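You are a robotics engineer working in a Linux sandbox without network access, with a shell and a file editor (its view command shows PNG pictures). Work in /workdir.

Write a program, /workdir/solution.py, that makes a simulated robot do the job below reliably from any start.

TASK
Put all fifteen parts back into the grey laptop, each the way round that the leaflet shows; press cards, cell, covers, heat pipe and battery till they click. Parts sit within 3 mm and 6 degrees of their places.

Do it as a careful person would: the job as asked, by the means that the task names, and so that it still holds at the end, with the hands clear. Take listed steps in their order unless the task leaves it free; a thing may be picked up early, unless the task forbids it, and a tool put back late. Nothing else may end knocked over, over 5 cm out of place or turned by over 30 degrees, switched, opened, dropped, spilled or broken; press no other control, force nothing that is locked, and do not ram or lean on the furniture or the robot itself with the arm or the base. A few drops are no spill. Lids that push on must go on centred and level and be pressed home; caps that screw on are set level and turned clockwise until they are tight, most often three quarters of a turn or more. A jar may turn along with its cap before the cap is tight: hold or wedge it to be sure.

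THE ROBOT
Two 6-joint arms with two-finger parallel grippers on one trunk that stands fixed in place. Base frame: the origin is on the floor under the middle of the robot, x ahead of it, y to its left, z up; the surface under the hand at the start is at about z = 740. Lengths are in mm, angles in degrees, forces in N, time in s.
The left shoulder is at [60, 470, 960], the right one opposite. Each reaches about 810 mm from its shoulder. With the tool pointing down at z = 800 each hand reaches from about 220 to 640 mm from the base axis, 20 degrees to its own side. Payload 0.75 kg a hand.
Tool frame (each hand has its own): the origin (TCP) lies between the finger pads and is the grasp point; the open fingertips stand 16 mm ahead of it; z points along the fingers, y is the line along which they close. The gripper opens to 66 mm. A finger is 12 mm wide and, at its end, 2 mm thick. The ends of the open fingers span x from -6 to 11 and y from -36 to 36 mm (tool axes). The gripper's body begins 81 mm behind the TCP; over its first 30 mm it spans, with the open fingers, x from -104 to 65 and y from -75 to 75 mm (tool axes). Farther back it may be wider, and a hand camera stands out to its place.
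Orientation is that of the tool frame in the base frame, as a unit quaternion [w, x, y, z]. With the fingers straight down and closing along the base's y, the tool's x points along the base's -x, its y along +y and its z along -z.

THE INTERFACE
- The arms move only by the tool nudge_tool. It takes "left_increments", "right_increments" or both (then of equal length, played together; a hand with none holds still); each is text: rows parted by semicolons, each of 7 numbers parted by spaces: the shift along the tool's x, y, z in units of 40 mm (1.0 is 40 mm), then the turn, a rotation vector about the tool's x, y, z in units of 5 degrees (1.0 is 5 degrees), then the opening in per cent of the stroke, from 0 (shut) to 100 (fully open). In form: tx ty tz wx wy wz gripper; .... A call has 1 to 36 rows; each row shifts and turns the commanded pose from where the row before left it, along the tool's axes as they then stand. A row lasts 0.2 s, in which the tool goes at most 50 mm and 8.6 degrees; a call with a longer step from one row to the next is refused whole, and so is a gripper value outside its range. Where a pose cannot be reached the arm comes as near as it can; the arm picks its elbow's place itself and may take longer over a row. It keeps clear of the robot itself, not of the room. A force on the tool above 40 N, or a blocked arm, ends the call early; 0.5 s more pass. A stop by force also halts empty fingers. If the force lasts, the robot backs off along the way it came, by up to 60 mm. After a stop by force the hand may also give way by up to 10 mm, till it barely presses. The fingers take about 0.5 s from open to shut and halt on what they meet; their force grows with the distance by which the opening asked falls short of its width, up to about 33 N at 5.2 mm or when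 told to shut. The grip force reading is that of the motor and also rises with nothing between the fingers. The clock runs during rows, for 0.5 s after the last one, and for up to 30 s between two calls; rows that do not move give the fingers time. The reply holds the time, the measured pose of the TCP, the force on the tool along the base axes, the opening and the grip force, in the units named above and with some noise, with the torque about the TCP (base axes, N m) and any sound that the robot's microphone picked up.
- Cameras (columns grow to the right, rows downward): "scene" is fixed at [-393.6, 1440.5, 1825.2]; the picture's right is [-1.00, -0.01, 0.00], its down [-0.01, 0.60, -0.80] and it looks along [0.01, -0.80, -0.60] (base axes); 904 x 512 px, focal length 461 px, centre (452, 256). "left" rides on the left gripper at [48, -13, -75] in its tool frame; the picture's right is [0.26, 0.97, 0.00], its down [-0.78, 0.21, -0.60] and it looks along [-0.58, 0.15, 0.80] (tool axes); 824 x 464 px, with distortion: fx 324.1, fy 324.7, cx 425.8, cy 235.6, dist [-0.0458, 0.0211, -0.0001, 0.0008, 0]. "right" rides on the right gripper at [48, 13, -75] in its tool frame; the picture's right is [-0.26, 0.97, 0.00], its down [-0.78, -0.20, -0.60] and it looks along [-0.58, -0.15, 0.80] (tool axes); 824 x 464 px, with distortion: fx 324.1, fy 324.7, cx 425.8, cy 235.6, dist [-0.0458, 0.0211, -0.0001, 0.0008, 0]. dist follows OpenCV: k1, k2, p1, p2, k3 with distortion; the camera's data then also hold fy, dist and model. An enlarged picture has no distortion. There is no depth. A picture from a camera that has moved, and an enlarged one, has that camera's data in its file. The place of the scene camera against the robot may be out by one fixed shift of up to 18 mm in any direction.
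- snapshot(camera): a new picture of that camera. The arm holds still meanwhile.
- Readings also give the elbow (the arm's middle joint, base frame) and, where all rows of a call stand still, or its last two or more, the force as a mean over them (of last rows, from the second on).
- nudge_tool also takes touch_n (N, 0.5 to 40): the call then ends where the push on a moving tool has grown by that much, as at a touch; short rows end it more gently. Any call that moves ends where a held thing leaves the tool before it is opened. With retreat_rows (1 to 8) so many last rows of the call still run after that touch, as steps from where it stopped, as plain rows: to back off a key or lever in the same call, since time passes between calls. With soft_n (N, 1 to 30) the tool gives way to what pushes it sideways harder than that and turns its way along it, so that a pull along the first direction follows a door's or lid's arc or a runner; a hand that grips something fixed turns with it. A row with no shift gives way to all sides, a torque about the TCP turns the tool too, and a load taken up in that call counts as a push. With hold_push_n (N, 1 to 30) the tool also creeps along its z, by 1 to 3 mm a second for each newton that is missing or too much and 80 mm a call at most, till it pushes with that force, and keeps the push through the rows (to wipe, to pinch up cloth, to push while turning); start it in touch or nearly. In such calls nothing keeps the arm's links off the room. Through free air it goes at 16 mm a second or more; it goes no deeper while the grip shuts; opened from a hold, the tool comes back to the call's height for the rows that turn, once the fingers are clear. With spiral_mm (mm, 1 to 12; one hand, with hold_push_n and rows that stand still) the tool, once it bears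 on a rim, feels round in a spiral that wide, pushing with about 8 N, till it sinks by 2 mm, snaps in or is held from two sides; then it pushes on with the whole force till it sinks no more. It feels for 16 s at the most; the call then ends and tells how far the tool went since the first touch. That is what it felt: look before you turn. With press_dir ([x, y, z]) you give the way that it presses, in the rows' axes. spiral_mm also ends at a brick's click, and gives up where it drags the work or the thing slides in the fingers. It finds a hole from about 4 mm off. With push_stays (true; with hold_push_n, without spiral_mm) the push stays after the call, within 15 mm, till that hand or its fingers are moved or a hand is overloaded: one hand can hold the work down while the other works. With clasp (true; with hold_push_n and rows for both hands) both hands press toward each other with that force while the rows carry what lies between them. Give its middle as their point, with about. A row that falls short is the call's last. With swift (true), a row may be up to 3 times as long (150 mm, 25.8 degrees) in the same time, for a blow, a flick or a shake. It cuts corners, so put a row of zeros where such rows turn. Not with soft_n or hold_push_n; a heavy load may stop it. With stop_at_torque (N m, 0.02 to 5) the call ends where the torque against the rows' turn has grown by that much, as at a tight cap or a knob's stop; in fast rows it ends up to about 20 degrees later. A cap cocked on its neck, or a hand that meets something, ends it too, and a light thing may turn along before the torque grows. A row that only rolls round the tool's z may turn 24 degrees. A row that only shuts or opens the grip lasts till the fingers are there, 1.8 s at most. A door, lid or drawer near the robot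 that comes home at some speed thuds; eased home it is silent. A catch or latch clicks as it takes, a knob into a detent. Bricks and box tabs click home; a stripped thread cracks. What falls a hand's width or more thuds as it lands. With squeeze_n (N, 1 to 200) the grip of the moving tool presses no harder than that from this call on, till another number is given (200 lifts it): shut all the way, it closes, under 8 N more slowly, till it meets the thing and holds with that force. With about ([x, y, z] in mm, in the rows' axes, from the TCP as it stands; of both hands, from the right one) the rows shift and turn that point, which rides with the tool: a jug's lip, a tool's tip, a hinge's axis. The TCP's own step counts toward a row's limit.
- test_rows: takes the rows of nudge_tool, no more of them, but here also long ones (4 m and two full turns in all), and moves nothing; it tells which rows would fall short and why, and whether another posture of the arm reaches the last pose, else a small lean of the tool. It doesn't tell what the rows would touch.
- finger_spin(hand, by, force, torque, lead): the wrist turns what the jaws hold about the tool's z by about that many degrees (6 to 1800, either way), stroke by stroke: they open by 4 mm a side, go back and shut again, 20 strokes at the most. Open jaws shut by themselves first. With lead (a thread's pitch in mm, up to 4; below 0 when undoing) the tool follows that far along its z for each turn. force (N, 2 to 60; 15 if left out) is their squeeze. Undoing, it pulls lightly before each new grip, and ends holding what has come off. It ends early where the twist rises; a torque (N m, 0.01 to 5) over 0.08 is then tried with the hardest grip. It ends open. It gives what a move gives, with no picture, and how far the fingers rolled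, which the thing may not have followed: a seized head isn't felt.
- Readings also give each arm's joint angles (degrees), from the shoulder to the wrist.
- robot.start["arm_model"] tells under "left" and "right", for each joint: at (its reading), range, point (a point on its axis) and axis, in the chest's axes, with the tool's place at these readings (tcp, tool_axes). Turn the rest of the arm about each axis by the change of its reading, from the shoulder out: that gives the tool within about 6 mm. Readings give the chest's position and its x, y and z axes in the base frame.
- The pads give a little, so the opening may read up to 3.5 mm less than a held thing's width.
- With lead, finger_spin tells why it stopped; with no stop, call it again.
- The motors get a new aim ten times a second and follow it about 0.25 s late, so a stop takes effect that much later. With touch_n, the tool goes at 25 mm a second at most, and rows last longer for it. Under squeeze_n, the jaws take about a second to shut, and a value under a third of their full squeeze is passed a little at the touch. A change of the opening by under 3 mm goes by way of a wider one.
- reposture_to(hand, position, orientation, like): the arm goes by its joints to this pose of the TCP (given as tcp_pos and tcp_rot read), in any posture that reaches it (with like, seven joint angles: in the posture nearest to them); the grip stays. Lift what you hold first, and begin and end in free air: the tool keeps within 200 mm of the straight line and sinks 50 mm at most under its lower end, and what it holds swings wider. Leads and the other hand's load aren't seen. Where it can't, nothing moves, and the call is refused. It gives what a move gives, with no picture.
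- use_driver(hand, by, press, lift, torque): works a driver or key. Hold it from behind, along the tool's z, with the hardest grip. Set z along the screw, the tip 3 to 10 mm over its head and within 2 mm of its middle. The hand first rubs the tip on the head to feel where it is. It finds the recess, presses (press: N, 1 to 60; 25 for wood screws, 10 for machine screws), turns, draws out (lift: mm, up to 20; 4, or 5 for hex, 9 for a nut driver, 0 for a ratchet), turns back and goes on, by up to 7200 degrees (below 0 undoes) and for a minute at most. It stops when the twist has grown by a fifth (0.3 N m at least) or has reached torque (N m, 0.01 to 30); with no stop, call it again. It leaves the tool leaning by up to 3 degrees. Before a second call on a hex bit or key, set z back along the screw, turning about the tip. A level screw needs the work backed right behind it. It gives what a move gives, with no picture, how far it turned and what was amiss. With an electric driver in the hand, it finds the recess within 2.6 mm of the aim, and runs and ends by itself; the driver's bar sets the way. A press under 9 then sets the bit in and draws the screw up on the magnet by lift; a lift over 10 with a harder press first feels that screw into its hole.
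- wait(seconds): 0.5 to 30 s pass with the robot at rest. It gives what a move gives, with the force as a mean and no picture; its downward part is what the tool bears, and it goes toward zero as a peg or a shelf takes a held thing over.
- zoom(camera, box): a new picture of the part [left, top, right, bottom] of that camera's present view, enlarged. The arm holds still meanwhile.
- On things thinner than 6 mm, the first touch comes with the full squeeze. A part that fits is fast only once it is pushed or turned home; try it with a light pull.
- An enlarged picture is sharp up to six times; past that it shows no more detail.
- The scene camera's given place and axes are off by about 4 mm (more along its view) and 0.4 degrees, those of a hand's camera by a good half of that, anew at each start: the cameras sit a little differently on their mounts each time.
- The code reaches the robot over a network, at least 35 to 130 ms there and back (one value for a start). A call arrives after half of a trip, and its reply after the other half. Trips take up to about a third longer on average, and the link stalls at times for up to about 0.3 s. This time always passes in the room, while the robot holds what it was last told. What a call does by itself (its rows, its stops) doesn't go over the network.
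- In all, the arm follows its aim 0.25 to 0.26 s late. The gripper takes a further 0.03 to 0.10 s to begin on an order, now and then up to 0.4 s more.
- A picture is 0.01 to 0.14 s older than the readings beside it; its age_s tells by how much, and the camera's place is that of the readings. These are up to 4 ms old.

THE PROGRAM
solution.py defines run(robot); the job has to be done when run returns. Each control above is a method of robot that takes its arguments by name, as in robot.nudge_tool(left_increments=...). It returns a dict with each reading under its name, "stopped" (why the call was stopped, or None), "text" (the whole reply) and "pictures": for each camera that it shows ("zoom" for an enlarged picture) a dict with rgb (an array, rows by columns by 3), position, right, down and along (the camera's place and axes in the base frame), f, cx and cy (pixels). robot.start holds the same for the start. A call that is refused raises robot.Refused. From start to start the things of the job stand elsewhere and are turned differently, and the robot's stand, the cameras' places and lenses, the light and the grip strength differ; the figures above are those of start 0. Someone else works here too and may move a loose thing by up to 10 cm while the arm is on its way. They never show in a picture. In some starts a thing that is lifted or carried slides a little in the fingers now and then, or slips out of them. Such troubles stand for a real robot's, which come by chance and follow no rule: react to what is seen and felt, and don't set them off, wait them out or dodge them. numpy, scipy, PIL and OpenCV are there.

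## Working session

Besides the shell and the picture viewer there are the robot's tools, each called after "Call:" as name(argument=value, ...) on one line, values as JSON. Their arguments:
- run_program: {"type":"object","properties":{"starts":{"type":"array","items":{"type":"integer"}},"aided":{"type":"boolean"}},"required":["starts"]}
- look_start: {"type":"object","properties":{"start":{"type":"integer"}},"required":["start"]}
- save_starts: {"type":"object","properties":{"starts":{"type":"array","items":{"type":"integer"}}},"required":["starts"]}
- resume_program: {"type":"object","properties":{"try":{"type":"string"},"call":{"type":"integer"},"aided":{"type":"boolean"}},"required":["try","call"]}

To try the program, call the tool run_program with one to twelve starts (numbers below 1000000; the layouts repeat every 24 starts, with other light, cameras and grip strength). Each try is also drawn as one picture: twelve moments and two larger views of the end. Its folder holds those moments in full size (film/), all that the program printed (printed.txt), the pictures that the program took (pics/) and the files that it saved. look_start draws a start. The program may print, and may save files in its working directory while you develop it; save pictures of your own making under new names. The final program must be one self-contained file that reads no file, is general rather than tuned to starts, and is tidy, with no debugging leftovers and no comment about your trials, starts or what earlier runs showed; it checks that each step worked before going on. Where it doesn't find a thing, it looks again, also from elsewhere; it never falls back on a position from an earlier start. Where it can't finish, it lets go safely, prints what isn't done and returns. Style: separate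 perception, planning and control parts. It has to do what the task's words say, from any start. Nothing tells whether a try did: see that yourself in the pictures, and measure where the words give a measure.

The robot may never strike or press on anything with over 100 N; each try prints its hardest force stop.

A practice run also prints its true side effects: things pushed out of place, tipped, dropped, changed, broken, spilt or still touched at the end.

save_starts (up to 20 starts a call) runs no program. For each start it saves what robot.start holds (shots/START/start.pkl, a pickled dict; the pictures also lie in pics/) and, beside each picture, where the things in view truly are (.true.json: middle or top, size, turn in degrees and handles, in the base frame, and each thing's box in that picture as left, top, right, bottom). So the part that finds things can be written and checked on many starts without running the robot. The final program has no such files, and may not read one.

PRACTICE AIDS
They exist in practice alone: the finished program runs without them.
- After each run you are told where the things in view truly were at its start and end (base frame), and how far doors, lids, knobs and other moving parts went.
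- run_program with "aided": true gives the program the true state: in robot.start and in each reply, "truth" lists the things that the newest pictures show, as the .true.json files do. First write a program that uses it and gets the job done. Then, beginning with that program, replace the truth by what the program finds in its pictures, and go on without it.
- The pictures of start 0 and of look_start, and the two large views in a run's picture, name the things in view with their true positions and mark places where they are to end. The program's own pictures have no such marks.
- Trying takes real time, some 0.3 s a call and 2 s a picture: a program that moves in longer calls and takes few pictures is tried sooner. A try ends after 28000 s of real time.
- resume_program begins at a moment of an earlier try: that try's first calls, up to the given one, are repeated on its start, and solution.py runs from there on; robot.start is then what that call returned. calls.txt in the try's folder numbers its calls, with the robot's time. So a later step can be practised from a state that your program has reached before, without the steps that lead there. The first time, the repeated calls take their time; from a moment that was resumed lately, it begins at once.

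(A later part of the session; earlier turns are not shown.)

View /tmp/a.png

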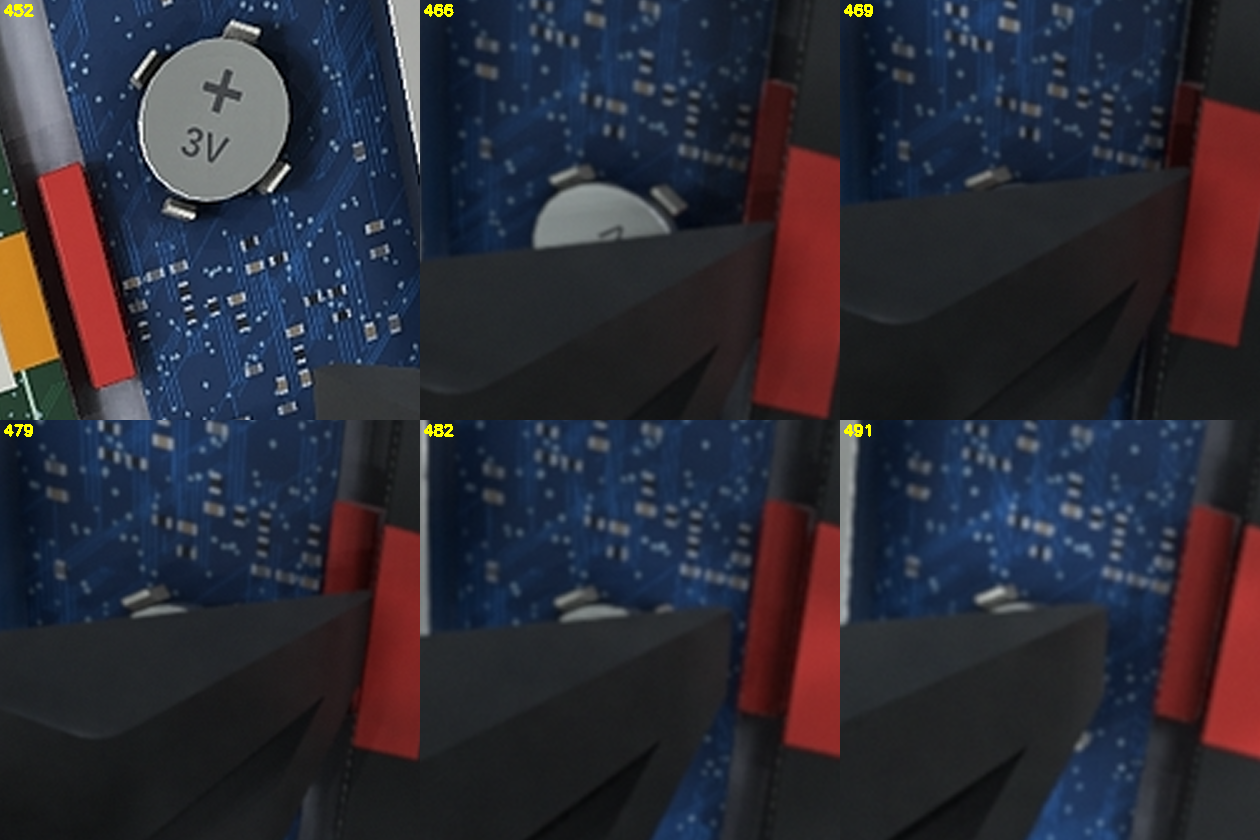

